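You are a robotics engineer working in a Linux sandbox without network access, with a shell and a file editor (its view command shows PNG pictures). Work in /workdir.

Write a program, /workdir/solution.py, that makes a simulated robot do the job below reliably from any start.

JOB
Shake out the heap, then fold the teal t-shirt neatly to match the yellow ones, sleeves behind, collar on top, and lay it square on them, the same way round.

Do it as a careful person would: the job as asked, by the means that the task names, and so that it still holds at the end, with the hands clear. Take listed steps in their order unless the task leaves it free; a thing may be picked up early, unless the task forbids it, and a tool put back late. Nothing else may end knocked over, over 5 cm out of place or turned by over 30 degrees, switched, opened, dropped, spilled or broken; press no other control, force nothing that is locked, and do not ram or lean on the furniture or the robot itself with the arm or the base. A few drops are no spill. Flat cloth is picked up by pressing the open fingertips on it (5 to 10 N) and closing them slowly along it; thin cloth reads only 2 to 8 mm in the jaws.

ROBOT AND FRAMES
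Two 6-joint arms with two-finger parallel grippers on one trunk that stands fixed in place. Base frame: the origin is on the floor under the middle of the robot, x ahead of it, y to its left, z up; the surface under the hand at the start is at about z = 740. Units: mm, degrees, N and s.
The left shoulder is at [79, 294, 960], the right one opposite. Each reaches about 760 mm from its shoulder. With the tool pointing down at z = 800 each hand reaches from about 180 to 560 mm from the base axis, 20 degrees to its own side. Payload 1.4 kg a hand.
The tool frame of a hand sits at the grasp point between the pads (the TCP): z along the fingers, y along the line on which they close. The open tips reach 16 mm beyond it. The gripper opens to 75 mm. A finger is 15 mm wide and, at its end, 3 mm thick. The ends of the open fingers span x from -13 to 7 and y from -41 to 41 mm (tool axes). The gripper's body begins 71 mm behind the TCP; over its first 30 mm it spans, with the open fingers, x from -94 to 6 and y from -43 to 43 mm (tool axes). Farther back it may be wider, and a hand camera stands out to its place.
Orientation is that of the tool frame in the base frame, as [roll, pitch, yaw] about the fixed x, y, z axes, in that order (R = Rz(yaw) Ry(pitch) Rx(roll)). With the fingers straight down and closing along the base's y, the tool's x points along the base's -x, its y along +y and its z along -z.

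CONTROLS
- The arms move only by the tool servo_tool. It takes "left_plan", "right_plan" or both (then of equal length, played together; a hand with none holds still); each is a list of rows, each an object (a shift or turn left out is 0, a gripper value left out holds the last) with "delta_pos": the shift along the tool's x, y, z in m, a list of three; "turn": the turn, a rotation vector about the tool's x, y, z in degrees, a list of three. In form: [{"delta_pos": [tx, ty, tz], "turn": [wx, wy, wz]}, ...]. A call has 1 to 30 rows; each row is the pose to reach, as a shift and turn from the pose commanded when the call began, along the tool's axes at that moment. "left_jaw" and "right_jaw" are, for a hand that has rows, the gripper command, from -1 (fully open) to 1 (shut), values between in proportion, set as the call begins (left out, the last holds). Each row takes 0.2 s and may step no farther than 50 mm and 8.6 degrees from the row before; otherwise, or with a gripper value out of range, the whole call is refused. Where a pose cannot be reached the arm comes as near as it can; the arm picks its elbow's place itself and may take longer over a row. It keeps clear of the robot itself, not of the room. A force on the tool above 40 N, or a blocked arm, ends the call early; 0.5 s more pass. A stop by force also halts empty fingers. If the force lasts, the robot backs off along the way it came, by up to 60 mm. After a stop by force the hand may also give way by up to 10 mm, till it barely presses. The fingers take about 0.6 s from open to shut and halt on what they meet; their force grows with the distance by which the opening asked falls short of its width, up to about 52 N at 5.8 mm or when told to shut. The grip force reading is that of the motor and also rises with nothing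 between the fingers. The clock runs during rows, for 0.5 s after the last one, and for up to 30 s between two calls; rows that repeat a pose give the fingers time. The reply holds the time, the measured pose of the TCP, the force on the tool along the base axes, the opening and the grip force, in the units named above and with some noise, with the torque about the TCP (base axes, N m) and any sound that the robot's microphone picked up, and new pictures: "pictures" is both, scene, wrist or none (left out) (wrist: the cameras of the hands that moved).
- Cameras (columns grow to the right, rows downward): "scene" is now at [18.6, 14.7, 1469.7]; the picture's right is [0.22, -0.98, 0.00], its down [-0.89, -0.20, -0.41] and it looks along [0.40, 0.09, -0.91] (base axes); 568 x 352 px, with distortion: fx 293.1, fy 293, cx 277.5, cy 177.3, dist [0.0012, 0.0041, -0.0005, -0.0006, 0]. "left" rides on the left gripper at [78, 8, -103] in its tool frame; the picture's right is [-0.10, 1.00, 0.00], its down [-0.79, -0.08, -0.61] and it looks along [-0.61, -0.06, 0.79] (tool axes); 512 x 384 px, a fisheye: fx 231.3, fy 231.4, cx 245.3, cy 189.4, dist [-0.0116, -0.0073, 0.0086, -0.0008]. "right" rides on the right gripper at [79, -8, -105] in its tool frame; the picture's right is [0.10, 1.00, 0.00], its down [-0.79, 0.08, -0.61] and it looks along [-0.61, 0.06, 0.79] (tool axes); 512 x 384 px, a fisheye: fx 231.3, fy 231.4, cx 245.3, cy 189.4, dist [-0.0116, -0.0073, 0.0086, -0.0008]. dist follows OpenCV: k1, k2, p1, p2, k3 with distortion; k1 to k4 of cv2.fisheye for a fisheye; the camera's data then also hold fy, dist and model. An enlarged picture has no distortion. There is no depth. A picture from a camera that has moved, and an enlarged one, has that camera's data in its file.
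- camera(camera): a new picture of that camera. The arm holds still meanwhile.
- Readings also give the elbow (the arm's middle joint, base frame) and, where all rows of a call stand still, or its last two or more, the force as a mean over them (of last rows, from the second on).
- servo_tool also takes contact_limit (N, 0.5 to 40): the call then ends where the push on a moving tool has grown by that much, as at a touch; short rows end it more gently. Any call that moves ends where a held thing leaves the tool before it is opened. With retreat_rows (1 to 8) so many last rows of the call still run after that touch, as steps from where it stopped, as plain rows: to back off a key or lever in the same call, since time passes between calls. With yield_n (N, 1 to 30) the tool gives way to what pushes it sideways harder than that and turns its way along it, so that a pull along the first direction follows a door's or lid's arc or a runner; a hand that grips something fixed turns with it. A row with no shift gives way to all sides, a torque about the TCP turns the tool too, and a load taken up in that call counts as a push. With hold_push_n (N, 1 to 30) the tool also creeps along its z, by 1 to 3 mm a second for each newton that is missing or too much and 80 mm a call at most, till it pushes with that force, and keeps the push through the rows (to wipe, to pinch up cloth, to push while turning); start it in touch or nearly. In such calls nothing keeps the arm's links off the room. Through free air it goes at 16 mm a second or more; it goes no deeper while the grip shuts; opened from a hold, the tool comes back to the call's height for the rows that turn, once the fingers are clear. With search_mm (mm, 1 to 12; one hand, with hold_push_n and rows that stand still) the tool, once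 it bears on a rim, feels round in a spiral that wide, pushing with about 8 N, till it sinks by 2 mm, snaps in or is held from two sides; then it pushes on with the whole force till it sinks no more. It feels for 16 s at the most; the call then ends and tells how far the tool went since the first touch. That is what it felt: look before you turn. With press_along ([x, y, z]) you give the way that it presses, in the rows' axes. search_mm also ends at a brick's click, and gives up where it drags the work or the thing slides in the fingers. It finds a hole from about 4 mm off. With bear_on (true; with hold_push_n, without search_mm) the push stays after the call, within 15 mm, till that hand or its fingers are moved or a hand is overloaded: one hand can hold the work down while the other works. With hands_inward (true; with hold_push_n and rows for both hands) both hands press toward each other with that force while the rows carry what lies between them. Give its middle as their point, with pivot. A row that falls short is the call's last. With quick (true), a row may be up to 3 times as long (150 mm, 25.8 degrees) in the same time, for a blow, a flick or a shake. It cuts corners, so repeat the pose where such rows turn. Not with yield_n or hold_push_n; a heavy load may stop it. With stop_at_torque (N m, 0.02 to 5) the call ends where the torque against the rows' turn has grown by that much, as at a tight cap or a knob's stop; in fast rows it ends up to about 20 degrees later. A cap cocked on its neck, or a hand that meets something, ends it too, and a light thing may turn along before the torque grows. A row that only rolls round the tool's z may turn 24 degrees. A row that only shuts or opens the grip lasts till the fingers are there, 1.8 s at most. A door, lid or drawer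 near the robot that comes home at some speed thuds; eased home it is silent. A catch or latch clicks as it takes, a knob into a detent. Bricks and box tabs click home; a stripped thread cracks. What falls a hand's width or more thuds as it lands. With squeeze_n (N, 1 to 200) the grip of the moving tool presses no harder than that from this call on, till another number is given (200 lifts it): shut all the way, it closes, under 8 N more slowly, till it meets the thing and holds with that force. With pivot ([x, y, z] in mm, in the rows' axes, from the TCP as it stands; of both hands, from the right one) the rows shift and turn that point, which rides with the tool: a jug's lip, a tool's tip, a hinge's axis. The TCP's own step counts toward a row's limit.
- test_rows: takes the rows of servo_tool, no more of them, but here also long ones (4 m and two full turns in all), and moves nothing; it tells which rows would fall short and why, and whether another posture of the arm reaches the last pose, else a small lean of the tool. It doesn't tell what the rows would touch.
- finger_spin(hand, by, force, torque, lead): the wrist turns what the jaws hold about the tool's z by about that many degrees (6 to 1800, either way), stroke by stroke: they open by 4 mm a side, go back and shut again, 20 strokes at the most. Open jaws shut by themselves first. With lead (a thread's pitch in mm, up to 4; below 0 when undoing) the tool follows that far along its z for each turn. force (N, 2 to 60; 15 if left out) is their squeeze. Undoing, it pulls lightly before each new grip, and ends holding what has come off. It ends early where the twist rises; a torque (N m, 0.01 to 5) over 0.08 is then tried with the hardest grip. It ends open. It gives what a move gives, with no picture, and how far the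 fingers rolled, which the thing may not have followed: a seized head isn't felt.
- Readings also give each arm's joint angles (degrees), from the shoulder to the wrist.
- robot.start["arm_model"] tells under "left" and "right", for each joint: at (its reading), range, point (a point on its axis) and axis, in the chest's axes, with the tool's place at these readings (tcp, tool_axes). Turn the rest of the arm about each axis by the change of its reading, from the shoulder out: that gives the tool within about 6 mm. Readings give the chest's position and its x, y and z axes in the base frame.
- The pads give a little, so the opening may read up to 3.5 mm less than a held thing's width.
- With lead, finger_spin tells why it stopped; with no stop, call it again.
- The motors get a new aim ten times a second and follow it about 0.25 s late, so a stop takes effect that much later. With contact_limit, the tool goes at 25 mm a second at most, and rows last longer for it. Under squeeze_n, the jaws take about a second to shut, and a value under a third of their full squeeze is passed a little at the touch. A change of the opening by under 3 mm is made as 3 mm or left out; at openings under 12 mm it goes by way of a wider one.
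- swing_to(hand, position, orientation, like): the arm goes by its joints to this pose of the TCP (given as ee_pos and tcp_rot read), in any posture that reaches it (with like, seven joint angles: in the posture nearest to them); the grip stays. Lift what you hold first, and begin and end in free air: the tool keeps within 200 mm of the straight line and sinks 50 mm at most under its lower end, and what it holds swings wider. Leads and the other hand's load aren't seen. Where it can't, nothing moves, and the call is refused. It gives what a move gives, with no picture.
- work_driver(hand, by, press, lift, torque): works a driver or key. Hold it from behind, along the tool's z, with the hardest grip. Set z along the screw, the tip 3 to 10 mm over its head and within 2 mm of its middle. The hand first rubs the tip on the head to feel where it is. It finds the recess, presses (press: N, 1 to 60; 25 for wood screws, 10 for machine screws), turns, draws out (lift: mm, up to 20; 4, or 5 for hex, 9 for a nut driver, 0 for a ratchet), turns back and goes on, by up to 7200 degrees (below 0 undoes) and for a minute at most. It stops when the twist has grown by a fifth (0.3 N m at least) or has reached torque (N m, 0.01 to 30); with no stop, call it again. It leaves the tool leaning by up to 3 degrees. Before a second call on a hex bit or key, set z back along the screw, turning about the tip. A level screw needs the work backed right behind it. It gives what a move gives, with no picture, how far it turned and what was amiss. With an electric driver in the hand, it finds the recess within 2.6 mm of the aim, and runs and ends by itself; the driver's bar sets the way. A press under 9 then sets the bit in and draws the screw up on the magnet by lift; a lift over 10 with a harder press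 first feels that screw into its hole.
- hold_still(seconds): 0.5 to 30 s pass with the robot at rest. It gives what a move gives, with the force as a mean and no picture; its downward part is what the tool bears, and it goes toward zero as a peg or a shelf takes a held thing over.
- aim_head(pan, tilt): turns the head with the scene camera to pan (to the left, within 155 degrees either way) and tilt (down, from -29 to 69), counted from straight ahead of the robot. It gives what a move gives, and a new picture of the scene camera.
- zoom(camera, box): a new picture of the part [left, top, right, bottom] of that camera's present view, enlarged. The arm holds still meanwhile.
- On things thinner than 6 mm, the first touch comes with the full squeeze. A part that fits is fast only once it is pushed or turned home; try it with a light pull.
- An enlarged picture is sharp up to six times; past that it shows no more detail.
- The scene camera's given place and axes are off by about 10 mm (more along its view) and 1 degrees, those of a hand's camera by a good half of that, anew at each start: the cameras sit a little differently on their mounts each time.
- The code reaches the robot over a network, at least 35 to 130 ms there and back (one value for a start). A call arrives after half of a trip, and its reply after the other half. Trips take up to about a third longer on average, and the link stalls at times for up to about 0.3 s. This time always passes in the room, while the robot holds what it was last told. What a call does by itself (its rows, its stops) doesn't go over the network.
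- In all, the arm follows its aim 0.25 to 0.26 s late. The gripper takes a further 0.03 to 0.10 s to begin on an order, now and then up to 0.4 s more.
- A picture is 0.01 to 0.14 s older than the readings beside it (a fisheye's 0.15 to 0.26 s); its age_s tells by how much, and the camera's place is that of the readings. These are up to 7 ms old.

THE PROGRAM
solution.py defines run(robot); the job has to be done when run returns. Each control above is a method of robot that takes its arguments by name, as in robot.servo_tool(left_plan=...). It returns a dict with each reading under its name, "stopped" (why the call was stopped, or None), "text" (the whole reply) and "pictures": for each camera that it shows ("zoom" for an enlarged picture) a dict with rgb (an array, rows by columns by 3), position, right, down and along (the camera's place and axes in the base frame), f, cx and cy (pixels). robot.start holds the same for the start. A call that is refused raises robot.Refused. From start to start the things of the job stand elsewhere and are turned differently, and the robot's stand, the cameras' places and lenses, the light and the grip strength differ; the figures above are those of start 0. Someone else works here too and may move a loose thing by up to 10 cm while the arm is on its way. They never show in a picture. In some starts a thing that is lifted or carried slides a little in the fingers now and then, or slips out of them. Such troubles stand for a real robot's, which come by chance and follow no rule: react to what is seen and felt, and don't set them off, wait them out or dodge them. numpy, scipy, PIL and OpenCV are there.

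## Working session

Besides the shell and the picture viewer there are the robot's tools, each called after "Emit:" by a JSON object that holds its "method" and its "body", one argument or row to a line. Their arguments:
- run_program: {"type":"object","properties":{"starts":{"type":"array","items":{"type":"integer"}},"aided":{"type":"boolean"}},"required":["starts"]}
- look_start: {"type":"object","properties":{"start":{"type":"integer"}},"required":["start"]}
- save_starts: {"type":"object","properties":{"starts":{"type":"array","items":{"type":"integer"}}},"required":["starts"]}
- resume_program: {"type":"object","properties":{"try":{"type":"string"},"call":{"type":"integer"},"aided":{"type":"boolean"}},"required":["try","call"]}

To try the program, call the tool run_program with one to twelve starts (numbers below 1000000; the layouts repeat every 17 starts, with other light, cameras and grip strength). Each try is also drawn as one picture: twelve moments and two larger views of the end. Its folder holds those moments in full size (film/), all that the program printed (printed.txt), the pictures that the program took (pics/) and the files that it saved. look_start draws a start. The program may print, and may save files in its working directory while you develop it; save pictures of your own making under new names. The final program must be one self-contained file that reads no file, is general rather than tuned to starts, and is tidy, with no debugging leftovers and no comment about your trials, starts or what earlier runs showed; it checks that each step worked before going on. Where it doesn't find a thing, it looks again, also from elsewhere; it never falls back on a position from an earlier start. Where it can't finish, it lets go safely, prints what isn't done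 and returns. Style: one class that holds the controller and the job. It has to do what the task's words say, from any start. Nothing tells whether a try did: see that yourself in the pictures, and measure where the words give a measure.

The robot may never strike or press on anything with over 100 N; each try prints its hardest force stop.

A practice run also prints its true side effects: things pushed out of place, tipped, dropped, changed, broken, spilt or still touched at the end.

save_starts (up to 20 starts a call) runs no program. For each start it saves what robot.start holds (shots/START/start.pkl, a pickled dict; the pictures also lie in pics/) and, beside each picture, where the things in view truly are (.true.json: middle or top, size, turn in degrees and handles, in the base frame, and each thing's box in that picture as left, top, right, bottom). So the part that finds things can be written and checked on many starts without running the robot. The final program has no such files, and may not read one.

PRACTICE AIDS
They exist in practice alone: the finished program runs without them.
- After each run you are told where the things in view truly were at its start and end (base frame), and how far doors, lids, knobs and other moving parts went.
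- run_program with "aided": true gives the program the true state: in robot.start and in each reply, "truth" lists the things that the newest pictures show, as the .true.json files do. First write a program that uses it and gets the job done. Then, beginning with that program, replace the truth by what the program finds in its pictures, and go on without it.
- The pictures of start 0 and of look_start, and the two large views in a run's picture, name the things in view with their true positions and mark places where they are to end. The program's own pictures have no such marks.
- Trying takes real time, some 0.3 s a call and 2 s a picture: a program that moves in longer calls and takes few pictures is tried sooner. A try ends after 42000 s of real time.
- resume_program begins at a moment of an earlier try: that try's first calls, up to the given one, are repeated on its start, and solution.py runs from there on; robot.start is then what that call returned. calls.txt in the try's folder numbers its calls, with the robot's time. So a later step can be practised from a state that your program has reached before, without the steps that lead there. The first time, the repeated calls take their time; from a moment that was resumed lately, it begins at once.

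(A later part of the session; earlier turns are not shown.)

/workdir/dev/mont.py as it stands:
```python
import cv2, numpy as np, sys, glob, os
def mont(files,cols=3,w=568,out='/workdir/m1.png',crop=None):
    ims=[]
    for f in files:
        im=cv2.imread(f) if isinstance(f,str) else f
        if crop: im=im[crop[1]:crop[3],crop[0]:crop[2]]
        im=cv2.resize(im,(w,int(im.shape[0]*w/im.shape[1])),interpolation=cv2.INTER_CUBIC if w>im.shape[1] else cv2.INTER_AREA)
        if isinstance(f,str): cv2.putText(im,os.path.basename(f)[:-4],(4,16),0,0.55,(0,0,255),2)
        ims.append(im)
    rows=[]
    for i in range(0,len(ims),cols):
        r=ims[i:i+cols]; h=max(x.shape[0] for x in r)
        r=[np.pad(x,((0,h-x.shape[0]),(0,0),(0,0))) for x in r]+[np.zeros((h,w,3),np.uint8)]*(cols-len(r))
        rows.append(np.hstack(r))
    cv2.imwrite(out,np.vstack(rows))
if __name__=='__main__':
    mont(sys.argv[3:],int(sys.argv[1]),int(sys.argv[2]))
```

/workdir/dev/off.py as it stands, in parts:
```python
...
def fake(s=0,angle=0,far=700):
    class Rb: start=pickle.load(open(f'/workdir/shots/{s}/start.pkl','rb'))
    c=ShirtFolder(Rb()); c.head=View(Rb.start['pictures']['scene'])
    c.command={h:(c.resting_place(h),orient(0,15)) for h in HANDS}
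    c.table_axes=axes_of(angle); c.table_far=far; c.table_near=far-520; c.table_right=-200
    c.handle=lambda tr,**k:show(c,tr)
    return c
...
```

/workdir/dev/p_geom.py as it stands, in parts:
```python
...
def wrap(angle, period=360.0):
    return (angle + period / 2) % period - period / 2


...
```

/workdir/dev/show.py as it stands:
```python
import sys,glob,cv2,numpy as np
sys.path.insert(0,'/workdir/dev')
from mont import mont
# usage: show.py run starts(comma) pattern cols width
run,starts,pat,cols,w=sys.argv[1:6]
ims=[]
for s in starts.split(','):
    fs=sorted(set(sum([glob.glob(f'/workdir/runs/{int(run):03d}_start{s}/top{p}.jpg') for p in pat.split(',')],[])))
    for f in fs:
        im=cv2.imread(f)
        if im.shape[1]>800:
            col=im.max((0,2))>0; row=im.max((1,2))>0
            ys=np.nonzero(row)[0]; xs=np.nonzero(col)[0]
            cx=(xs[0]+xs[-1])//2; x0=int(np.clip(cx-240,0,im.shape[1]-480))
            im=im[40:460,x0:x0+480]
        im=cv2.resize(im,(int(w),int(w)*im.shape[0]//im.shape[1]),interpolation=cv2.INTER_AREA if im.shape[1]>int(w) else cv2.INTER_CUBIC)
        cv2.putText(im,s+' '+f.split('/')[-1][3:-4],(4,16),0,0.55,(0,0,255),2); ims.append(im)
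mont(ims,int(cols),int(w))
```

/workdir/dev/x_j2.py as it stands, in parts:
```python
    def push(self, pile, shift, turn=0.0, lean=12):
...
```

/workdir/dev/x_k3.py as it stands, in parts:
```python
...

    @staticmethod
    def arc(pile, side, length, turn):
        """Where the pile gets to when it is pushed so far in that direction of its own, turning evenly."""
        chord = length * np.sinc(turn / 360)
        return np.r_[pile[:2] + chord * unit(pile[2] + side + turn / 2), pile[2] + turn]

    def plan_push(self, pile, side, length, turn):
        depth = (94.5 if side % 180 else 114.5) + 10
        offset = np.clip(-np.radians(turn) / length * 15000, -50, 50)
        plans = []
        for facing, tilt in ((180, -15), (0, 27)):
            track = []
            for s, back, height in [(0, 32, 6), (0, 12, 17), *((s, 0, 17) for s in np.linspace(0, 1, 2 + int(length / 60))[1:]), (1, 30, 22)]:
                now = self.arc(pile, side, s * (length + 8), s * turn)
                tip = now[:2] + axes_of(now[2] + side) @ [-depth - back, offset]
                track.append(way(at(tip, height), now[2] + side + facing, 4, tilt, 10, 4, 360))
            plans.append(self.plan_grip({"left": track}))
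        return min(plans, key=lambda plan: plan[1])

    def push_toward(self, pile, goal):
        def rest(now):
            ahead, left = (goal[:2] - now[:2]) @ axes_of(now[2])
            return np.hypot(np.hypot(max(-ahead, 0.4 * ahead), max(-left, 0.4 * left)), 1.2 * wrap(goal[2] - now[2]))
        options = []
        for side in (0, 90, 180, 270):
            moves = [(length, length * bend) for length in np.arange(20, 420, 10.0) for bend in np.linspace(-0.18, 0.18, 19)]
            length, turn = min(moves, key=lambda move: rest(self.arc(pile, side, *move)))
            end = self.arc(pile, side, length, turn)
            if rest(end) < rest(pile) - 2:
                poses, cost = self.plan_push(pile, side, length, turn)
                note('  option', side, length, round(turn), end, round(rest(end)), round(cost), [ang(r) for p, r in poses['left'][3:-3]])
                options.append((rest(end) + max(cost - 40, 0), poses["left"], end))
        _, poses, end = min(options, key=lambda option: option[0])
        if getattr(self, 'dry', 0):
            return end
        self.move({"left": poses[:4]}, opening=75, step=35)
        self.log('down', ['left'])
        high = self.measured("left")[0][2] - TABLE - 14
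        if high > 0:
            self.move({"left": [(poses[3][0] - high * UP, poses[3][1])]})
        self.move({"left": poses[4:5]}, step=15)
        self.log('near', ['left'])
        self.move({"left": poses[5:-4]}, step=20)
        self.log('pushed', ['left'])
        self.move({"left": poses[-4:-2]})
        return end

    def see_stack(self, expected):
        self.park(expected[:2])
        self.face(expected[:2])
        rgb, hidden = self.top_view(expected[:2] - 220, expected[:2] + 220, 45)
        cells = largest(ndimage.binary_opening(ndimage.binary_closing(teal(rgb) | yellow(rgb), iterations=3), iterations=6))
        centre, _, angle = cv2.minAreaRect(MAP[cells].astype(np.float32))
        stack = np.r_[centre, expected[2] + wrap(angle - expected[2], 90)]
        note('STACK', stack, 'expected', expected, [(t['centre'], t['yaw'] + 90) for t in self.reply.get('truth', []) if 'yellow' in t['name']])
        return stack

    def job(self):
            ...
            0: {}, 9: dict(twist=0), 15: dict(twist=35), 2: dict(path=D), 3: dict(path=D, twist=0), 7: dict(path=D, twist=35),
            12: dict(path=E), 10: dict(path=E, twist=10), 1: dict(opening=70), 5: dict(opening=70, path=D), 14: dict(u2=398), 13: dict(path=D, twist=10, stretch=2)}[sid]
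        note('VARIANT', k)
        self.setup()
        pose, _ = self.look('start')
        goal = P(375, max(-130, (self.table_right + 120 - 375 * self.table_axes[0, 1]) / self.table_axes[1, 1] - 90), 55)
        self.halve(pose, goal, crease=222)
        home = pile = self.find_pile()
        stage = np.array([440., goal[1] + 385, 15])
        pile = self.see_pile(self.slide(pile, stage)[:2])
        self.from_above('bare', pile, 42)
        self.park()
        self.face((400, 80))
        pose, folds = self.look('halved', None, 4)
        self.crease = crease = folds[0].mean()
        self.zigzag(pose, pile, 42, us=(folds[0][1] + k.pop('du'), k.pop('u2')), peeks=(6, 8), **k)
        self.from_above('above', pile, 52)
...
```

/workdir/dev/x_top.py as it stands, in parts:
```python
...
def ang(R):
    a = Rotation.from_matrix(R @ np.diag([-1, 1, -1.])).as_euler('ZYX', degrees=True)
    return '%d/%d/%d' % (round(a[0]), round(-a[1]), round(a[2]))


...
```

```bash
cd /workdir/dev
python3 - <<'EOF'
s=open('x_k3.py').read()
a=s.index("    @staticmethod\n    def arc"); b=s.index("    def plan_push")
s=s[:a]+'''    @staticmethod
    def arc(pile, side, length, turn):
        """Where the pile gets to when it is pushed so far in that direction of its own, turning evenly."""
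        chord, direction = length * np.sinc(turn / 360), np.radians(pile[..., 2] + side + turn / 2)
        return pile + np.stack([chord * np.cos(direction), chord * np.sin(direction), turn], -1)

    def best_pushes(self, pile, goal):
        """For each side, the push that leaves the least to be done, perhaps by one more push to the left."""
        lengths, bends = (grid.ravel() for grid in np.meshgrid(np.arange(20, 420, 10.0), np.linspace(-0.18, 0.18, 13)))
        turns = lengths * bends
        effort = 5 + 0.01 * lengths + 150 * bends**2

        def miss(ends):
            return np.hypot(np.linalg.norm(ends[..., :2] - goal[:2], axis=-1), 1.5 * wrap(ends[..., 2] - goal[2]))

        pushes = []
        for side in (0, 90, 180, 270):
            ends = self.arc(pile, side, lengths, turns)
            rest = miss(ends)
            if side % 180 == 0:
                rest = np.minimum(rest, (miss(self.arc(ends[:, None], 90, lengths, turns)) + effort).min(1))
            best = (rest + effort).argmin()
            pushes.append((rest[best] + effort[best], side, lengths[best], turns[best]))
        return sorted(push for push in pushes if push[0] < miss(pile) + 5)

'''+s[b:]
a=s.index("        def rest(now):"); b=s.index("        if getattr(self, 'dry', 0):")
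s=s[:a]+'''        options = []
        for rest, side, length, turn in self.best_pushes(pile, goal):
            if not options or rest < min(option[0] for option in options):
                poses, cost = self.plan_push(pile, side, length, turn)
                end = self.arc(pile, side, length, turn)
                note('  option', side, length, round(turn), end, round(rest), round(cost), [ang(r) for p, r in poses['left'][3:-3]])
                options.append((rest + max(cost - 40, 0), poses["left"], end))
        _, poses, end = min(options, key=lambda option: option[0])
'''+s[b:]
s=s.replace("stage = np.array([440., goal[1] + 385, 15])","stage = self.choose_stage(home, goal[1] + 385)")
s=s.replace("    def see_stack(",'''    def choose_stage(self, home, y):
        def cost(stage):
            turning = max(abs(wrap(stage[2] - home[2])) - 0.18 * np.linalg.norm(stage[:2] - home[:2]), 0)
            pushes = self.best_pushes(stage, home)
            return (pushes[0][0] if pushes else 0) + 0.1 * abs(stage[0] - 440) + 0.3 * abs(stage[2] - 18) + 0.5 * turning
        return min((np.array([x, y, angle], float) for x in (410, 440, 465) for angle in (8, 18, 28)), key=cost)

    def see_stack(''')
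open('x_k3.py','w').write(s)
EOF
./mk.sh x_b1.py x_b2.py x_j1.py x_j2.py x_k1.py x_k2.py x_k3.py x_run.py
cat > o8.py <<'EOF'
exec(open('off.py').read())
note=lambda *a:print(*a[:7])
for s,home,(an,far) in ((0,(441,492,33),(5.5,708)),(1,(306,492,18),(6,690)),(3,(530,452,2),(-13,664)),(10,(529,467,-30),(-12.5,698)),(12,(307,538,46),(14.5,722)),(13,(245,500,20),(10,686)),(15,(525,418,1),(-4.5,722)),(16,(566,278,9),(-11.5,696)),(9,(499,355,-22),(-6,732)),(7,(379,601,6),(4,720))):
    c=fake(0,an,far); c.dry=1
    home=np.array(home,float); pile=c.choose_stage(home,255); print(s,home,pile)
    for _ in range(4):
        if np.linalg.norm(home[:2] - pile[:2]) < 28 and abs(wrap(home[2] - pile[2])) < 17: break
        pile=c.push_toward(pile,home)
EOF
time python3 o8.py
```

```text
Traceback (most recent call last):
  File "/workdir/dev/o8.py", line 5, in <module>
    home=np.array(home,float); pile=c.choose_stage(home,255); print(s,home,pile)
                                    ~~~~~~~~~~~~~~^^^^^^^^^^
  File "<string>", line 1249, in choose_stage
  File "<string>", line 1247, in cost
  File "<string>", line 1203, in best_pushes
  File "<string>", line 1187, in arc
ValueError: all input arrays must have the same shape

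real	0m0.615s
user	0m0.613s
sys	0m0.092s
```

```bash
cd /workdir/dev
sed -i 's/return pile + np.stack(\[chord \* np.cos(direction), chord \* np.sin(direction), turn\], -1)/return pile + np.stack(np.broadcast_arrays(chord * np.cos(direction), chord * np.sin(direction), turn), -1)/' x_k3.py
./mk.sh x_b1.py x_b2.py x_j1.py x_j2.py x_k1.py x_k2.py x_k3.py x_run.py; time python3 o8.py
```

```text
0 [441. 492.  33.] [440. 255.  18.]
  option 0 100.0 0 [535.1 285.9  18. ] 18 6
  option 90 230.0 14 [438.5 494.   31.8] 12 50
1 [306. 492.  18.] [410. 255.  28.]
  option 90 260.0 -8 [303.9 492.2  20.2] 12 8
3 [530. 452.   2.] [440. 255.  18.]
  option 0 110.0 -7 [546.3 282.9  11.4] 16 10
  option 90 170.0 -10 [527.7 451.6   1.2] 10 31
10 [529. 467. -30.] [440. 255.   8.]
  option 0 50.0 0 [489.5 262.    8. ] 20 15
  option 90 210.0 -38 [528.5 464.5 -29.8] 15 39
12 [307. 538.  46.] [440. 255.  18.]
  option 0 30.0 -2 [468.7 263.8  16.2] 18 10
  option 90 320.0 29 [307.5 536.4  45. ] 12 18
13 [245. 500.  20.] [440. 255.  18.]
  option 180 110.0 0 [335.4 221.   18. ] 18 62
  option 90 290.0 0 [245.8 496.8  18. ] 12 9
15 [525. 418.   1.] [440. 255.  18.]
  option 0 100.0 -9 [537.1 278.3   9. ] 15 12
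  option 90 140.0 -8 [525.4 417.7   0.6] 8 24
16 [566. 278.   9.] [440. 255.  18.]
  option 0 130.0 -12 [566.9 282.3   6.3] 13 12
9 [499. 355. -22.] [410. 255.   8.]
  option 0 70.0 -10 [479.8 258.4  -2.5] 22 32
  option 90 100.0 -18 [499.7 355.9 -20.5] 13 17
7 [379. 601.   6.] [440. 255.  18.]
  option 0 20.0 1 [459.  261.3  18.6] 17 5
  option 90 350.0 -10 [378.3 601.3   8.1] 12 12
real	0m14.726s
user	0m21.790s
sys	0m1.060s
```

```bash
cd /workdir/dev
sed -i 's/effort = 5 + 0.01 \* lengths + 150 \* bends\*\*2/effort = 12 + 0.01 * lengths + 150 * bends**2/; s/pushes.append((rest\[best\] + effort\[best\], side/pushes.append((rest[best] + effort[best] + 10 * (side > 90), side/; s/if push\[0\] < miss(pile) + 5)/if push[0] < miss(pile) + 20)/; s/1.5 \* wrap(ends\[..., 2\] - goal\[2\]))/1.2 * wrap(ends[..., 2] - goal[2]))/' x_k3.py
./mk.sh x_b1.py x_b2.py x_j1.py x_j2.py x_k1.py x_k2.py x_k3.py x_run.py; python3 o8.py
```

```text
0 [441. 492.  33.] [440. 255.  18.]
  option 0 100.0 0 [535.1 285.9  18. ] 31 6
  option 90 230.0 14 [438.5 494.   31.8] 18 50
1 [306. 492.  18.] [410. 255.  28.]
  option 90 260.0 -8 [303.9 492.2  20.2] 18 8
3 [530. 452.   2.] [440. 255.  18.]
  option 0 110.0 -7 [546.3 282.9  11.4] 30 10
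  option 90 170.0 -10 [527.7 451.6   1.2] 17 31
10 [529. 467. -30.] [440. 255.   8.]
  option 0 50.0 0 [489.5 262.    8. ] 34 15
  option 90 210.0 -38 [528.5 464.5 -29.8] 22 39
12 [307. 538.  46.] [465. 255.   8.]
  option 90 330.0 40 [314.1 541.1  47.6] 25 16
13 [245. 500.  20.] [440. 255.  18.]
  option 180 110.0 0 [335.4 221.   18. ] 42 62
  option 90 310.0 37 [258.4 499.5  55.2] 62 14
  option 90 20.0 -1 [242.1 511.1  54. ] 55 4
  option 0 20.0 -1 [254.  527.2  52.8] 61 273
  option 90 20.0 -1 [226.  523.   52.8] 62 4
  option 270 30.0 -4 [249.4 504.2  49.2] 60 190
  option 0 20.0 -1 [238.3 538.8  51.6] 67 419
15 [525. 418.   1.] [440. 255.  18.]
  option 0 100.0 -9 [537.1 278.3   9. ] 29 12
  option 90 140.0 -8 [525.4 417.7   0.6] 15 24
16 [566. 278.   9.] [440. 255.  18.]
  option 0 130.0 -12 [566.9 282.3   6.3] 20 12
9 [499. 355. -22.] [410. 255.   8.]
  option 0 70.0 -10 [479.8 258.4  -2.5] 36 32
  option 90 100.0 -18 [499.7 355.9 -20.5] 20 17
7 [379. 601.   6.] [465. 255.  18.]
  option 90 360.0 -11 [386.6 605.8   7.2] 25 12
```

Emit:
{"method": "run_program", "body": {
  "starts": [0,9,15,2,3,7,12,10,1,5,14,13],
  "aided": true
}}

```text
start 0: the program ran to its end; ended at 118 s after 57 calls; force stops 0; side effects: tee pile was pushed out of place; picture: runs/017_start0/film.png
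truly, at the start (base frame, mm): teal t-shirt middle [461.0, 77.0, 742.0], its own corners (two of the hem, then the upper outer ends) [[220.0, 230.0, 742.0], [239.0, -102.0, 742.0], [589.0, -169.0, 743.0], [561.0, 335.0, 743.0]], the middle of its top edge [663.0, 88.0, 742.0], 100% lying open; folded yellow t-shirt middle [441.0, 492.0, 771.0], turned -57.0 degrees; folded yellow t-shirt middle [448.0, 497.0, 750.0], turned -60.0 degrees
truly, at the end (base frame, mm): teal t-shirt middle [415.0, 262.0, 795.0], its own corners (two of the hem, then the upper outer ends) [[499.0, 329.0, 783.0], [481.0, 301.0, 783.0], [386.0, 305.0, 782.0], [442.0, 243.0, 792.0]], the middle of its top edge [526.0, 284.0, 789.0], 27% lying open; folded yellow t-shirt middle [433.0, 269.0, 771.0], turned -73.0 degrees; folded yellow t-shirt middle [442.0, 282.0, 750.0], turned -75.0 degrees
truly, parts that move: blender speed dial turns from 0 (shut) to 120 (open) degrees: 0 at the start, 0 to 0 on the way, 0 at the end

start 9: the program ran to its end; ended at 84 s after 41 calls; force stops 0; side effects: tee pile was pushed out of place; tee is still touched; picture: runs/017_start9/film.png
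truly, at the start (base frame, mm): teal t-shirt middle [451.0, -39.0, 742.0], its own corners (two of the hem, then the upper outer ends) [[243.0, 156.0, 742.0], [200.0, -174.0, 742.0], [532.0, -304.0, 743.0], [598.0, 196.0, 743.0]], the middle of its top edge [652.0, -65.0, 742.0], 100% lying open; folded yellow t-shirt middle [499.0, 355.0, 771.0], turned -112.0 degrees; folded yellow t-shirt middle [508.0, 354.0, 750.0], turned -115.0 degrees
truly, at the end (base frame, mm): teal t-shirt middle [359.0, 374.0, 1014.0], its own corners (two of the hem, then the upper outer ends) [[450.0, 395.0, 1044.0], [437.0, 426.0, 882.0], [369.0, 344.0, 800.0], [330.0, 423.0, 1011.0]], the middle of its top edge [476.0, 376.0, 1036.0], 13% lying open; folded yellow t-shirt middle [407.0, 276.0, 771.0], turned -87.0 degrees; folded yellow t-shirt middle [419.0, 287.0, 750.0], turned -90.0 degrees; tea towel middle [89.0, 612.0, 913.0], its own corners [[242.0, 480.0, 911.0], [240.0, 485.0, 913.0], [234.0, 484.0, 914.0], [229.0, 485.0, 916.0]], 27% lying open
truly, parts that move: blender speed dial turns from 0 (shut) to 120 (open) degrees: 0 at the start, 0 to 0 on the way, 0 at the end

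start 15: the program ran to its end; ended at 110 s after 56 calls; force stops 0; side effects: tee pile was pushed out of place; picture: runs/017_start15/film.png
truly, at the start (base frame, mm): teal t-shirt middle [464.0, 23.0, 742.0], its own corners (two of the hem, then the upper outer ends) [[255.0, 218.0, 742.0], [213.0, -113.0, 742.0], [546.0, -242.0, 743.0], [609.0, 259.0, 743.0]], the middle of its top edge [665.0, -3.0, 742.0], 100% lying open; folded yellow t-shirt middle [525.0, 418.0, 771.0], turned -89.0 degrees; folded yellow t-shirt middle [537.0, 426.0, 750.0], turned -91.0 degrees
truly, at the end (base frame, mm): teal t-shirt middle [402.0, 261.0, 795.0], its own corners (two of the hem, then the upper outer ends) [[496.0, 316.0, 783.0], [458.0, 308.0, 783.0], [350.0, 284.0, 782.0], [430.0, 237.0, 791.0]], the middle of its top edge [510.0, 290.0, 811.0], 25% lying open; folded yellow t-shirt middle [431.0, 271.0, 771.0], turned -77.0 degrees; folded yellow t-shirt middle [441.0, 281.0, 750.0], turned -80.0 degrees
truly, parts that move: blender speed dial turns from 0 (shut) to 120 (open) degrees: 0 at the start, 0 to 0 on the way, 0 at the end

start 2: the program ran to its end; ended at 129 s after 60 calls; force stops 0; side effects: none; picture: runs/017_start2/film.png
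truly, at the start (base frame, mm): teal t-shirt middle [449.0, -44.0, 742.0], its own corners (two of the hem, then the upper outer ends) [[263.0, 172.0, 742.0], [184.0, -151.0, 742.0], [500.0, -317.0, 743.0], [620.0, 173.0, 743.0]], the middle of its top edge [646.0, -93.0, 742.0], 100% lying open; folded yellow t-shirt middle [455.0, 437.0, 771.0], turned -103.0 degrees; folded yellow t-shirt middle [466.0, 438.0, 750.0], turned -106.0 degrees
truly, at the end (base frame, mm): teal t-shirt middle [451.0, 427.0, 794.0], its own corners (two of the hem, then the upper outer ends) [[499.0, 431.0, 790.0], [524.0, 344.0, 783.0], [501.0, 434.0, 783.0], [464.0, 414.0, 787.0]], the middle of its top edge [553.0, 392.0, 787.0], 30% lying open; tea towel middle [154.0, 703.0, 913.0], its own corners [[286.0, 550.0, 911.0], [286.0, 555.0, 913.0], [279.0, 555.0, 914.0], [274.0, 557.0, 916.0]], 27% lying open; folded yellow t-shirt middle [465.0, 423.0, 771.0], turned -117.0 degrees; folded yellow t-shirt middle [471.0, 415.0, 750.0], turned -118.0 degrees; blender speed dial middle [268.0, 899.0, 995.0], turned to 0.0 degrees (shut 0.0, open 120.0)
truly, parts that move: blender speed dial turns from 0 (shut) to 120 (open) degrees: 0 at the start, 0 to 0 on the way, 0 at the end

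start 3: the program ran to its end; ended at 109 s after 56 calls; force stops 0; side effects: tee pile was pushed out of place; picture: runs/017_start3/film.png
truly, at the start (base frame, mm): teal t-shirt middle [427.0, 3.0, 742.0], its own corners (two of the hem, then the upper outer ends) [[237.0, 215.0, 742.0], [165.0, -110.0, 742.0], [485.0, -268.0, 743.0], [594.0, 224.0, 743.0]], the middle of its top edge [625.0, -41.0, 742.0], 100% lying open; folded yellow t-shirt middle [530.0, 452.0, 771.0], turned -88.0 degrees; folded yellow t-shirt middle [542.0, 461.0, 750.0], turned -91.0 degrees
truly, at the end (base frame, mm): teal t-shirt middle [409.0, 259.0, 793.0], its own corners (two of the hem, then the upper outer ends) [[495.0, 325.0, 791.0], [532.0, 215.0, 783.0], [471.0, 291.0, 783.0], [421.0, 226.0, 791.0]], the middle of its top edge [508.0, 283.0, 788.0], 28% lying open; folded yellow t-shirt middle [427.0, 273.0, 771.0], turned -77.0 degrees; folded yellow t-shirt middle [434.0, 276.0, 750.0], turned -79.0 degrees
truly, parts that move: blender speed dial turns from 0 (shut) to 120 (open) degrees: 0 at the start, 0 to 0 on the way, 0 at the end

start 7: the program ran to its end; ended at 128 s after 61 calls; force stops 0; side effects: none; picture: runs/017_start7/film.png
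truly, at the start (base frame, mm): teal t-shirt middle [480.0, 156.0, 742.0], its own corners (two of the hem, then the upper outer ends) [[244.0, 317.0, 742.0], [252.0, -16.0, 742.0], [600.0, -93.0, 743.0], [588.0, 411.0, 743.0]], the middle of its top edge [682.0, 161.0, 742.0], 100% lying open; folded yellow t-shirt middle [379.0, 601.0, 771.0], turned -84.0 degrees; folded yellow t-shirt middle [389.0, 606.0, 750.0], turned -87.0 degrees
truly, at the end (base frame, mm): teal t-shirt middle [395.0, 598.0, 790.0], its own corners (two of the hem, then the upper outer ends) [[504.0, 662.0, 787.0], [455.0, 587.0, 783.0], [390.0, 604.0, 784.0], [402.0, 592.0, 786.0]], the middle of its top edge [500.0, 616.0, 789.0], 31% lying open; folded yellow t-shirt middle [409.0, 605.0, 771.0], turned -93.0 degrees; folded yellow t-shirt middle [420.0, 601.0, 750.0], turned -91.0 degrees; tea towel middle [-37.0, 743.0, 913.0], its own corners [[137.0, 640.0, 911.0], [135.0, 644.0, 913.0], [128.0, 643.0, 914.0], [123.0, 643.0, 916.0]], 27% lying open
truly, parts that move: blender speed dial turns from 0 (shut) to 120 (open) degrees: 0 at the start, 0 to 0 on the way, 0 at the end

start 12: the program ran to its end; ended at 128 s after 62 calls; force stops 0; side effects: none; picture: runs/017_start12/film.png
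truly, at the start (base frame, mm): teal t-shirt middle [465.0, 142.0, 742.0], its own corners (two of the hem, then the upper outer ends) [[199.0, 245.0, 742.0], [282.0, -77.0, 742.0], [639.0, -74.0, 743.0], [513.0, 414.0, 743.0]], the middle of its top edge [661.0, 192.0, 742.0], 100% lying open; folded yellow t-shirt middle [307.0, 538.0, 771.0], turned -44.0 degrees; folded yellow t-shirt middle [311.0, 545.0, 750.0], turned -47.0 degrees
truly, at the end (base frame, mm): teal t-shirt middle [293.0, 514.0, 796.0], its own corners (two of the hem, then the upper outer ends) [[351.0, 592.0, 791.0], [344.0, 595.0, 783.0], [276.0, 592.0, 783.0], [334.0, 484.0, 797.0]], the middle of its top edge [351.0, 585.0, 804.0], 24% lying open; folded yellow t-shirt middle [295.0, 514.0, 771.0], turned -39.0 degrees; folded yellow t-shirt middle [299.0, 520.0, 750.0], turned -39.0 degrees; tea towel middle [-150.0, 614.0, 913.0], its own corners [[40.0, 545.0, 911.0], [37.0, 549.0, 913.0], [31.0, 546.0, 914.0], [26.0, 545.0, 916.0]], 27% lying open; washing basket middle [259.0, 909.0, 782.0], turned -76.0 degrees

start 10: the program ran to its end; ended at 56 s after 29 calls; force stops 1, the hardest at 40 N; side effects: tee pile is still touched; picture: runs/017_start10/film.png
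truly, at the start (base frame, mm): teal t-shirt middle [436.0, -10.0, 742.0], its own corners (two of the hem, then the upper outer ends) [[247.0, 204.0, 742.0], [173.0, -121.0, 742.0], [491.0, -281.0, 743.0], [604.0, 211.0, 743.0]], the middle of its top edge [633.0, -55.0, 742.0], 100% lying open; folded yellow t-shirt middle [529.0, 467.0, 771.0], turned -120.0 degrees; folded yellow t-shirt middle [539.0, 465.0, 750.0], turned -122.0 degrees
truly, at the end (base frame, mm): teal t-shirt middle [437.0, -50.0, 747.0], its own corners (two of the hem, then the upper outer ends) [[347.0, 120.0, 750.0], [621.0, -48.0, 742.0], [586.0, -166.0, 741.0], [306.0, 44.0, 741.0]], the middle of its top edge [502.0, 38.0, 746.0], 53% lying open; folded yellow t-shirt middle [529.0, 467.0, 770.0], turned -120.0 degrees; folded yellow t-shirt middle [539.0, 465.0, 750.0], turned -122.0 degrees; washing basket middle [654.0, 791.0, 782.0], turned -103.0 degrees
truly, parts that move: blender speed dial turns from 0 (shut) to 120 (open) degrees: 0 at the start, 0 to 0 on the way, 0 at the end

start 1: the program ran to its end; ended at 137 s after 67 calls; force stops 0; side effects: none; picture: runs/017_start1/film.png
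truly, at the start (base frame, mm): teal t-shirt middle [412.0, 133.0, 742.0], its own corners (two of the hem, then the upper outer ends) [[165.0, 276.0, 742.0], [197.0, -55.0, 742.0], [550.0, -108.0, 743.0], [502.0, 395.0, 743.0]], the middle of its top edge [614.0, 152.0, 742.0], 100% lying open; folded yellow t-shirt middle [306.0, 492.0, 771.0], turned -72.0 degrees; folded yellow t-shirt middle [315.0, 505.0, 750.0], turned -75.0 degrees
truly, at the end (base frame, mm): teal t-shirt middle [312.0, 491.0, 796.0], its own corners (two of the hem, then the upper outer ends) [[385.0, 537.0, 783.0], [431.0, 486.0, 783.0], [326.0, 528.0, 783.0], [327.0, 471.0, 797.0]], the middle of its top edge [410.0, 523.0, 788.0], 28% lying open; folded yellow t-shirt middle [325.0, 487.0, 771.0], turned -71.0 degrees; folded yellow t-shirt middle [334.0, 496.0, 750.0], turned -70.0 degrees; tea towel middle [-95.0, 699.0, 913.0], its own corners [[82.0, 602.0, 911.0], [80.0, 607.0, 913.0], [74.0, 605.0, 914.0], [69.0, 604.0, 916.0]], 27% lying open; washing basket middle [355.0, 928.0, 782.0], turned -84.0 degrees

start 5: the program ran to its end; ended at 130 s after 63 calls; force stops 0; side effects: tee pile was pushed out of place; picture: runs/017_start5/film.png
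truly, at the start (base frame, mm): teal t-shirt middle [427.0, 78.0, 742.0], its own corners (two of the hem, then the upper outer ends) [[221.0, 275.0, 742.0], [174.0, -54.0, 742.0], [505.0, -188.0, 743.0], [575.0, 312.0, 743.0]], the middle of its top edge [628.0, 50.0, 742.0], 100% lying open; folded yellow t-shirt middle [433.0, 500.0, 771.0], turned -110.0 degrees; folded yellow t-shirt middle [443.0, 500.0, 750.0], turned -113.0 degrees
truly, at the end (base frame, mm): teal t-shirt middle [407.0, 258.0, 795.0], its own corners (two of the hem, then the upper outer ends) [[463.0, 355.0, 783.0], [515.0, 240.0, 783.0], [436.0, 278.0, 783.0], [418.0, 248.0, 786.0]], the middle of its top edge [500.0, 298.0, 788.0], 29% lying open; folded yellow t-shirt middle [413.0, 261.0, 771.0], turned -75.0 degrees; folded yellow t-shirt middle [422.0, 270.0, 750.0], turned -77.0 degrees
truly, parts that move: blender speed dial turns from 0 (shut) to 120 (open) degrees: 0 at the start, 0 to 0 on the way, 0 at the end

start 14: the program ran to its end; ended at 104 s after 54 calls; force stops 0; side effects: tee pile was pushed out of place; picture: runs/017_start14/film.png
truly, at the start (base frame, mm): teal t-shirt middle [474.0, 26.0, 742.0], its own corners (two of the hem, then the upper outer ends) [[235.0, 183.0, 742.0], [249.0, -150.0, 742.0], [599.0, -221.0, 743.0], [578.0, 283.0, 743.0]], the middle of its top edge [676.0, 34.0, 742.0], 100% lying open; folded yellow t-shirt middle [429.0, 460.0, 771.0], turned -55.0 degrees; folded yellow t-shirt middle [434.0, 466.0, 750.0], turned -58.0 degrees
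truly, at the end (base frame, mm): teal t-shirt middle [418.0, 255.0, 795.0], its own corners (two of the hem, then the upper outer ends) [[483.0, 313.0, 784.0], [477.0, 268.0, 786.0], [405.0, 304.0, 783.0], [451.0, 237.0, 799.0]], the middle of its top edge [525.0, 301.0, 783.0], 29% lying open; folded yellow t-shirt middle [434.0, 262.0, 771.0], turned -69.0 degrees; folded yellow t-shirt middle [443.0, 271.0, 750.0], turned -72.0 degrees
truly, parts that move: blender speed dial turns from 0 (shut) to 120 (open) degrees: 0 at the start, 0 to 0 on the way, 0 at the end

start 13: the program ran to its end; ended at 165 s after 83 calls; force stops 0; side effects: none; picture: runs/017_start13/film.png
truly, at the start (base frame, mm): teal t-shirt middle [432.0, 109.0, 742.0], its own corners (two of the hem, then the upper outer ends) [[181.0, 243.0, 742.0], [224.0, -87.0, 742.0], [579.0, -127.0, 743.0], [513.0, 374.0, 743.0]], the middle of its top edge [633.0, 135.0, 742.0], 100% lying open; folded yellow t-shirt middle [245.0, 500.0, 771.0], turned -70.0 degrees; folded yellow t-shirt middle [253.0, 514.0, 750.0], turned -73.0 degrees
truly, at the end (base frame, mm): teal t-shirt middle [250.0, 504.0, 793.0], its own corners (two of the hem, then the upper outer ends) [[285.0, 585.0, 783.0], [364.0, 546.0, 783.0], [274.0, 570.0, 783.0], [285.0, 490.0, 795.0]], the middle of its top edge [311.0, 595.0, 786.0], 29% lying open; folded yellow t-shirt middle [254.0, 522.0, 771.0], turned -40.0 degrees; folded yellow t-shirt middle [260.0, 526.0, 750.0], turned -44.0 degrees; tea towel middle [-134.0, 629.0, 913.0], its own corners [[50.0, 544.0, 911.0], [47.0, 549.0, 913.0], [41.0, 547.0, 914.0], [36.0, 546.0, 916.0]], 27% lying open; washing basket middle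 [299.0, 889.0, 782.0], turned -80.0 degrees
```

```bash
cd /workdir; python3 dev/show.py 017 0,15,2,3,7,12,1,5,14,13 '*above,*laid' 6 320; for s in 0 9 15 2 3 7 12 10 1 5 14 13; do echo "== $s"; grep -E '^(LAID|TROUBLE|SHORT|STACK|GOAL|down|near|pushed)' runs/017_start$s/log.txt | sed 's/real=[0-9]*//' | cut -c1-190; done
```

```text
== 0
LAID centre [-16.  -0.  13.] top 39.0 neck [ 96. -13.   7.] corners [[84.0, 38.0, 1.0], [58.0, 17.0, 1.0], [-31.0, 50.0, 0.0], [3.0, -26.0, 10.0]] open 0.27
SHORT None ["left hand out of reach, approached as far as the arm can: row 14 (row 14: the arm would meet the robot's body; short by 10.0 mm and 6.0 degrees)"]
SHORT None ["left hand out of reach, approached as far as the arm can: row 1 (row 1: the arm would meet the robot's body; short by 11.0 mm and 8.0 degrees)"]
SHORT None ["left hand out of reach, approached as far as the arm can: row 1 (row 1: the arm would meet the robot's body; short by 11.0 mm and 8.0 degrees)"]
down t=116.8  | l p=[282 211 771] d=[-2  0 25] F=[ 3  0 -2] w=74.8
SHORT None ["left hand out of reach, approached as far as the arm can: row 1 (row 1: the arm would meet the robot's body; short by 17.0 mm and 0.0 degrees)"]
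TROUBLE a hand could not reach its place
== 9
SHORT None ['right hand out of reach, approached as far as the arm can: row 30 (row 30: the arm is stretched; short by 28.0 mm and 4.0 degrees)']
TROUBLE a hand could not reach its place
== 15
LAID centre [-30.   2.  13.] top 42.0 neck [82.  1. 29.] corners [[76.0, 30.0, 1.0], [37.0, 32.0, 1.0], [-74.0, 38.0, 0.0], [-9.0, -29.0, 9.0]] open 0.25
SHORT None ["left hand out of reach, approached as far as the arm can: row 14 (row 14: the arm would meet the robot's body; short by 10.0 mm and 7.0 degrees)"]
SHORT None ["left hand out of reach, approached as far as the arm can: row 1 (row 1: the arm would meet the robot's body; short by 11.0 mm and 8.0 degrees)"]
SHORT None ["left hand out of reach, approached as far as the arm can: row 1 (row 1: the arm would meet the robot's body; short by 12.0 mm and 8.0 degrees)"]
down t=109.2  | l p=[276 233 773] d=[-2  0 27] F=[ 5  0 -2] w=74.8
SHORT None ["left hand out of reach, approached as far as the arm can: row 1 (row 1: the arm would meet the robot's body; short by 18.0 mm and 0.0 degrees)"]
TROUBLE a hand could not reach its place
== 2
LAID centre [-14.  -3.  13.] top 38.0 neck [93. 10.  5.] corners [[28.0, 22.0, 8.0], [88.0, -46.0, 1.0], [28.0, 25.0, 1.0], [3.0, -9.0, 5.0]] open 0.29
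down t=118.1  | l p=[436 117 748] d=[-3  1  2] F=[-8  6  1] w=74.9
near t=119.1  | l p=[425 134 747] d=[ -9  -1 -10] F=[ 8 -6 -3] w=74.9
pushed t=122.3  | l p=[364 355 751] d=[-10  -4  -6] F=[ 4 -1 -3] w=74.8
STACK [464.4 421.1 -22.7] expected [449.3 437.9 -16.8] [([465.0, 423.0, 771.0], -27.0), ([471.0, 415.0, 750.0], -28.0)]
GOAL [456.3 431.9 -13.7]
== 3
LAID centre [-20.  -3.  11.] top 35.0 neck [81. -8.  6.] corners [[81.0, 36.0, 9.0], [85.0, -80.0, 1.0], [48.0, 10.0, 1.0], [-18.0, -38.0, 9.0]] open 0.28
SHORT None ["left hand out of reach, approached as far as the arm can: row 15 (row 15: the arm would meet the robot's body; short by 10.0 mm and 7.0 degrees)"]
SHORT None ["left hand out of reach, approached as far as the arm can: row 1 (row 1: the arm would meet the robot's body; short by 11.0 mm and 8.0 degrees)"]
SHORT None ["left hand out of reach, approached as far as the arm can: row 1 (row 1: the arm would meet the robot's body; short by 12.0 mm and 8.0 degrees)"]
down t=108.1  | l p=[273 231 773] d=[-2 -1 27] F=[ 5  0 -2] w=74.7
SHORT None ["left hand out of reach, approached as far as the arm can: row 1 (row 1: the arm would meet the robot's body; short by 19.0 mm and 0.0 degrees)"]
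TROUBLE a hand could not reach its place
== 7
LAID centre [-14.  -5.   8.] top 38.0 neck [90. 15.  7.] corners [[94.0, 62.0, 5.0], [46.0, -14.0, 1.0], [-19.0, 2.0, 2.0], [-7.0, -10.0, 4.0]] open 0.31
down t=115.3  | l p=[491 124 749] d=[1 0 3] F=[-12   7   2] w=75.0
near t=116.3  | l p=[476 142 744] d=[ -9  -1 -13] F=[11 -7 -3] w=75.0
pushed t=121.8  | l p=[388 497 748] d=[-4 -6 -9] F=[ 6 -1 -2] w=75.0
STACK [405.8 591.3   1.9] expected [389.9 599.5   6.2] [([409.0, 605.0, 771.0], -3.0), ([420.0, 601.0, 750.0], -1.0)]
GOAL [380.6 594.9   6.3]
== 12
LAID centre [-6.  9. 14.] top 46.0 neck [85.  1. 23.] corners [[91.0, 6.0, 10.0], [90.0, 14.0, 1.0], [48.0, 69.0, 1.0], [-8.0, -41.0, 16.0]] open 0.23
down t=115.4  | l p=[498 135 757] d=[ 1  0 11] F=[0 0 2] w=75.0
near t=117.2  | l p=[495 151 760] d=[ 2 -4  3] F=[-11   7   0] w=75.0
pushed t=121.5  | l p=[396 487 747] d=[  0  -5 -10] F=[ 8  2 -3] w=75.0
STACK [306.8 515.8  55.5] expected [302.8 534.4  46.3] [([295.0, 514.0, 771.0], 51.0), ([299.0, 520.0, 750.0], 51.0)]
GOAL [306.5 537.2  46. ]
== 10
SHORT stopped in row 2 (left hand): the force on the tool passed its limit at 40 N (the readings are from after the stop); the commanded pose is now the measured one []
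TROUBLE stopped in row 2 (left hand): the force on the tool passed its limit at 40 N (the readings are from after the stop); the commanded pose is now the measured one
== 1
LAID centre [-11.   8.  14.] top 46.0 neck [92.  7.  6.] corners [[73.0, 29.0, 1.0], [101.0, -34.0, 1.0], [15.0, 38.0, 1.0], [-2.0, -16.0, 15.0]] open 0.28
down t=125.8  | l p=[437 137 750] d=[-4  0  4] F=[-8  6  1] w=75.0
near t=126.8  | l p=[426 155 747] d=[ -8  -1 -10] F=[ 9 -4 -3] w=75.0
pushed t=130.6  | l p=[344 393 750] d=[-4 -8 -7] F=[ 5 -1 -3] w=75.0
STACK [319.9 492.5  18. ] expected [315.9 492.   19.3] [([325.0, 487.0, 771.0], 19.0), ([334.0, 496.0, 750.0], 20.0)]
GOAL [308.  488.7  17.1]
== 5
LAID centre [-5. -1. 13.] top 40.0 neck [96. 14.  6.] corners [[74.0, 78.0, 1.0], [95.0, -46.0, 1.0], [29.0, 11.0, 1.0], [3.0, -13.0, 4.0]] open 0.29
SHORT None ["left hand out of reach, approached as far as the arm can: row 14 (row 14: the arm would meet the robot's body; short by 9.0 mm and 6.0 degrees)"]
SHORT None ["left hand out of reach, approached as far as the arm can: row 1 (row 1: the arm would meet the robot's body; short by 12.0 mm and 8.0 degrees)"]
SHORT None ["left hand out of reach, approached as far as the arm can: row 1 (row 1: the arm would meet the robot's body; short by 12.0 mm and 8.0 degrees)"]
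down t=128.5  | l p=[262 207 773] d=[-2  2 27] F=[ 5 -1 -2] w=74.5
SHORT None ["left hand out of reach, approached as far as the arm can: row 1 (row 1: the arm would meet the robot's body; short by 19.0 mm and 0.0 degrees)"]
TROUBLE a hand could not reach its place
== 14
LAID centre [-15.  -1.  13.] top 45.0 neck [101.   4.   1.] corners [[66.0, 30.0, 2.0], [45.0, -10.0, 4.0], [-10.0, 49.0, 1.0], [10.0, -30.0, 17.0]] open 0.29
SHORT None ["left hand out of reach, approached as far as the arm can: row 13 (row 13: the arm would meet the robot's body; short by 7.0 mm and 2.0 degrees)"]
SHORT None ["left hand out of reach, approached as far as the arm can: row 1 (row 1: the arm would meet the robot's body; short by 22.0 mm and 8.0 degrees)"]
TROUBLE a hand could not reach its place
== 13
LAID centre [-13.  -4.  11.] top 36.0 neck [96.  3.  6.] corners [[72.0, 15.0, 1.0], [89.0, -72.0, 1.0], [54.0, 16.0, 1.0], [-4.0, -41.0, 14.0]] open 0.29
down t=118.7  | l p=[502 126 758] d=[ 1 -2 12] F=[0 0 3] w=75.0
near t=120.8  | l p=[496 143 760] d=[ 2 -4  3] F=[-6  2  1] w=75.0
pushed t=125.2  | l p=[354 465 749] d=[ 0 -5 -8] F=[ 8  1 -3] w=75.0
STACK [277.7 482.   61.6] expected [265.9 518.3  46.9] [([266.0, 512.0, 771.0], 54.0), ([271.0, 516.0, 750.0], 49.0)]
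down t=134.1  | l p=[374 381 752] d=[-5 -2  6] F=[-6  0  2] w=75.0
near t=135.2  | l p=[356 388 752] d=[-5 -4 -5] F=[ 7  0 -3] w=75.0
pushed t=136.6  | l p=[298 410 752] d=[-3 -6 -5] F=[ 6  0 -4] w=75.0
STACK [268.5 488.   58.8] expected [243.6 502.9  55.6] [([258.0, 518.0, 771.0], 51.0), ([264.0, 522.0, 750.0], 46.0)]
down t=145.4  | l p=[365 388 749] d=[-4 -2  3] F=[-6  0  2] w=75.0
near t=146.4  | l p=[347 397 750] d=[-5 -4 -7] F=[ 6  0 -3] w=75.0
pushed t=147.7  | l p=[300 417 752] d=[-5 -6 -5] F=[ 5 -1 -2] w=75.0
STACK [266.8 489.3  58.3] expected [243.4 504.3  55.2] [([256.0, 520.0, 771.0], 50.0), ([262.0, 524.0, 750.0], 46.0)]
down t=156.3  | l p=[361 389 749] d=[-5 -1  3] F=[-7  0  1] w=75.0
near t=157.4  | l p=[344 397 752] d=[-6 -4 -5] F=[ 6  1 -2] w=75.0
pushed t=158.7  | l p=[297 418 752] d=[-5 -6 -5] F=[ 6  0 -3] w=75.0
STACK [266.  490.   57.9] expected [241.7 505.9  54.7] [([254.0, 522.0, 771.0], 50.0), ([260.0, 526.0, 750.0], 46.0)]
GOAL [246.1 497.2  19.2]
```

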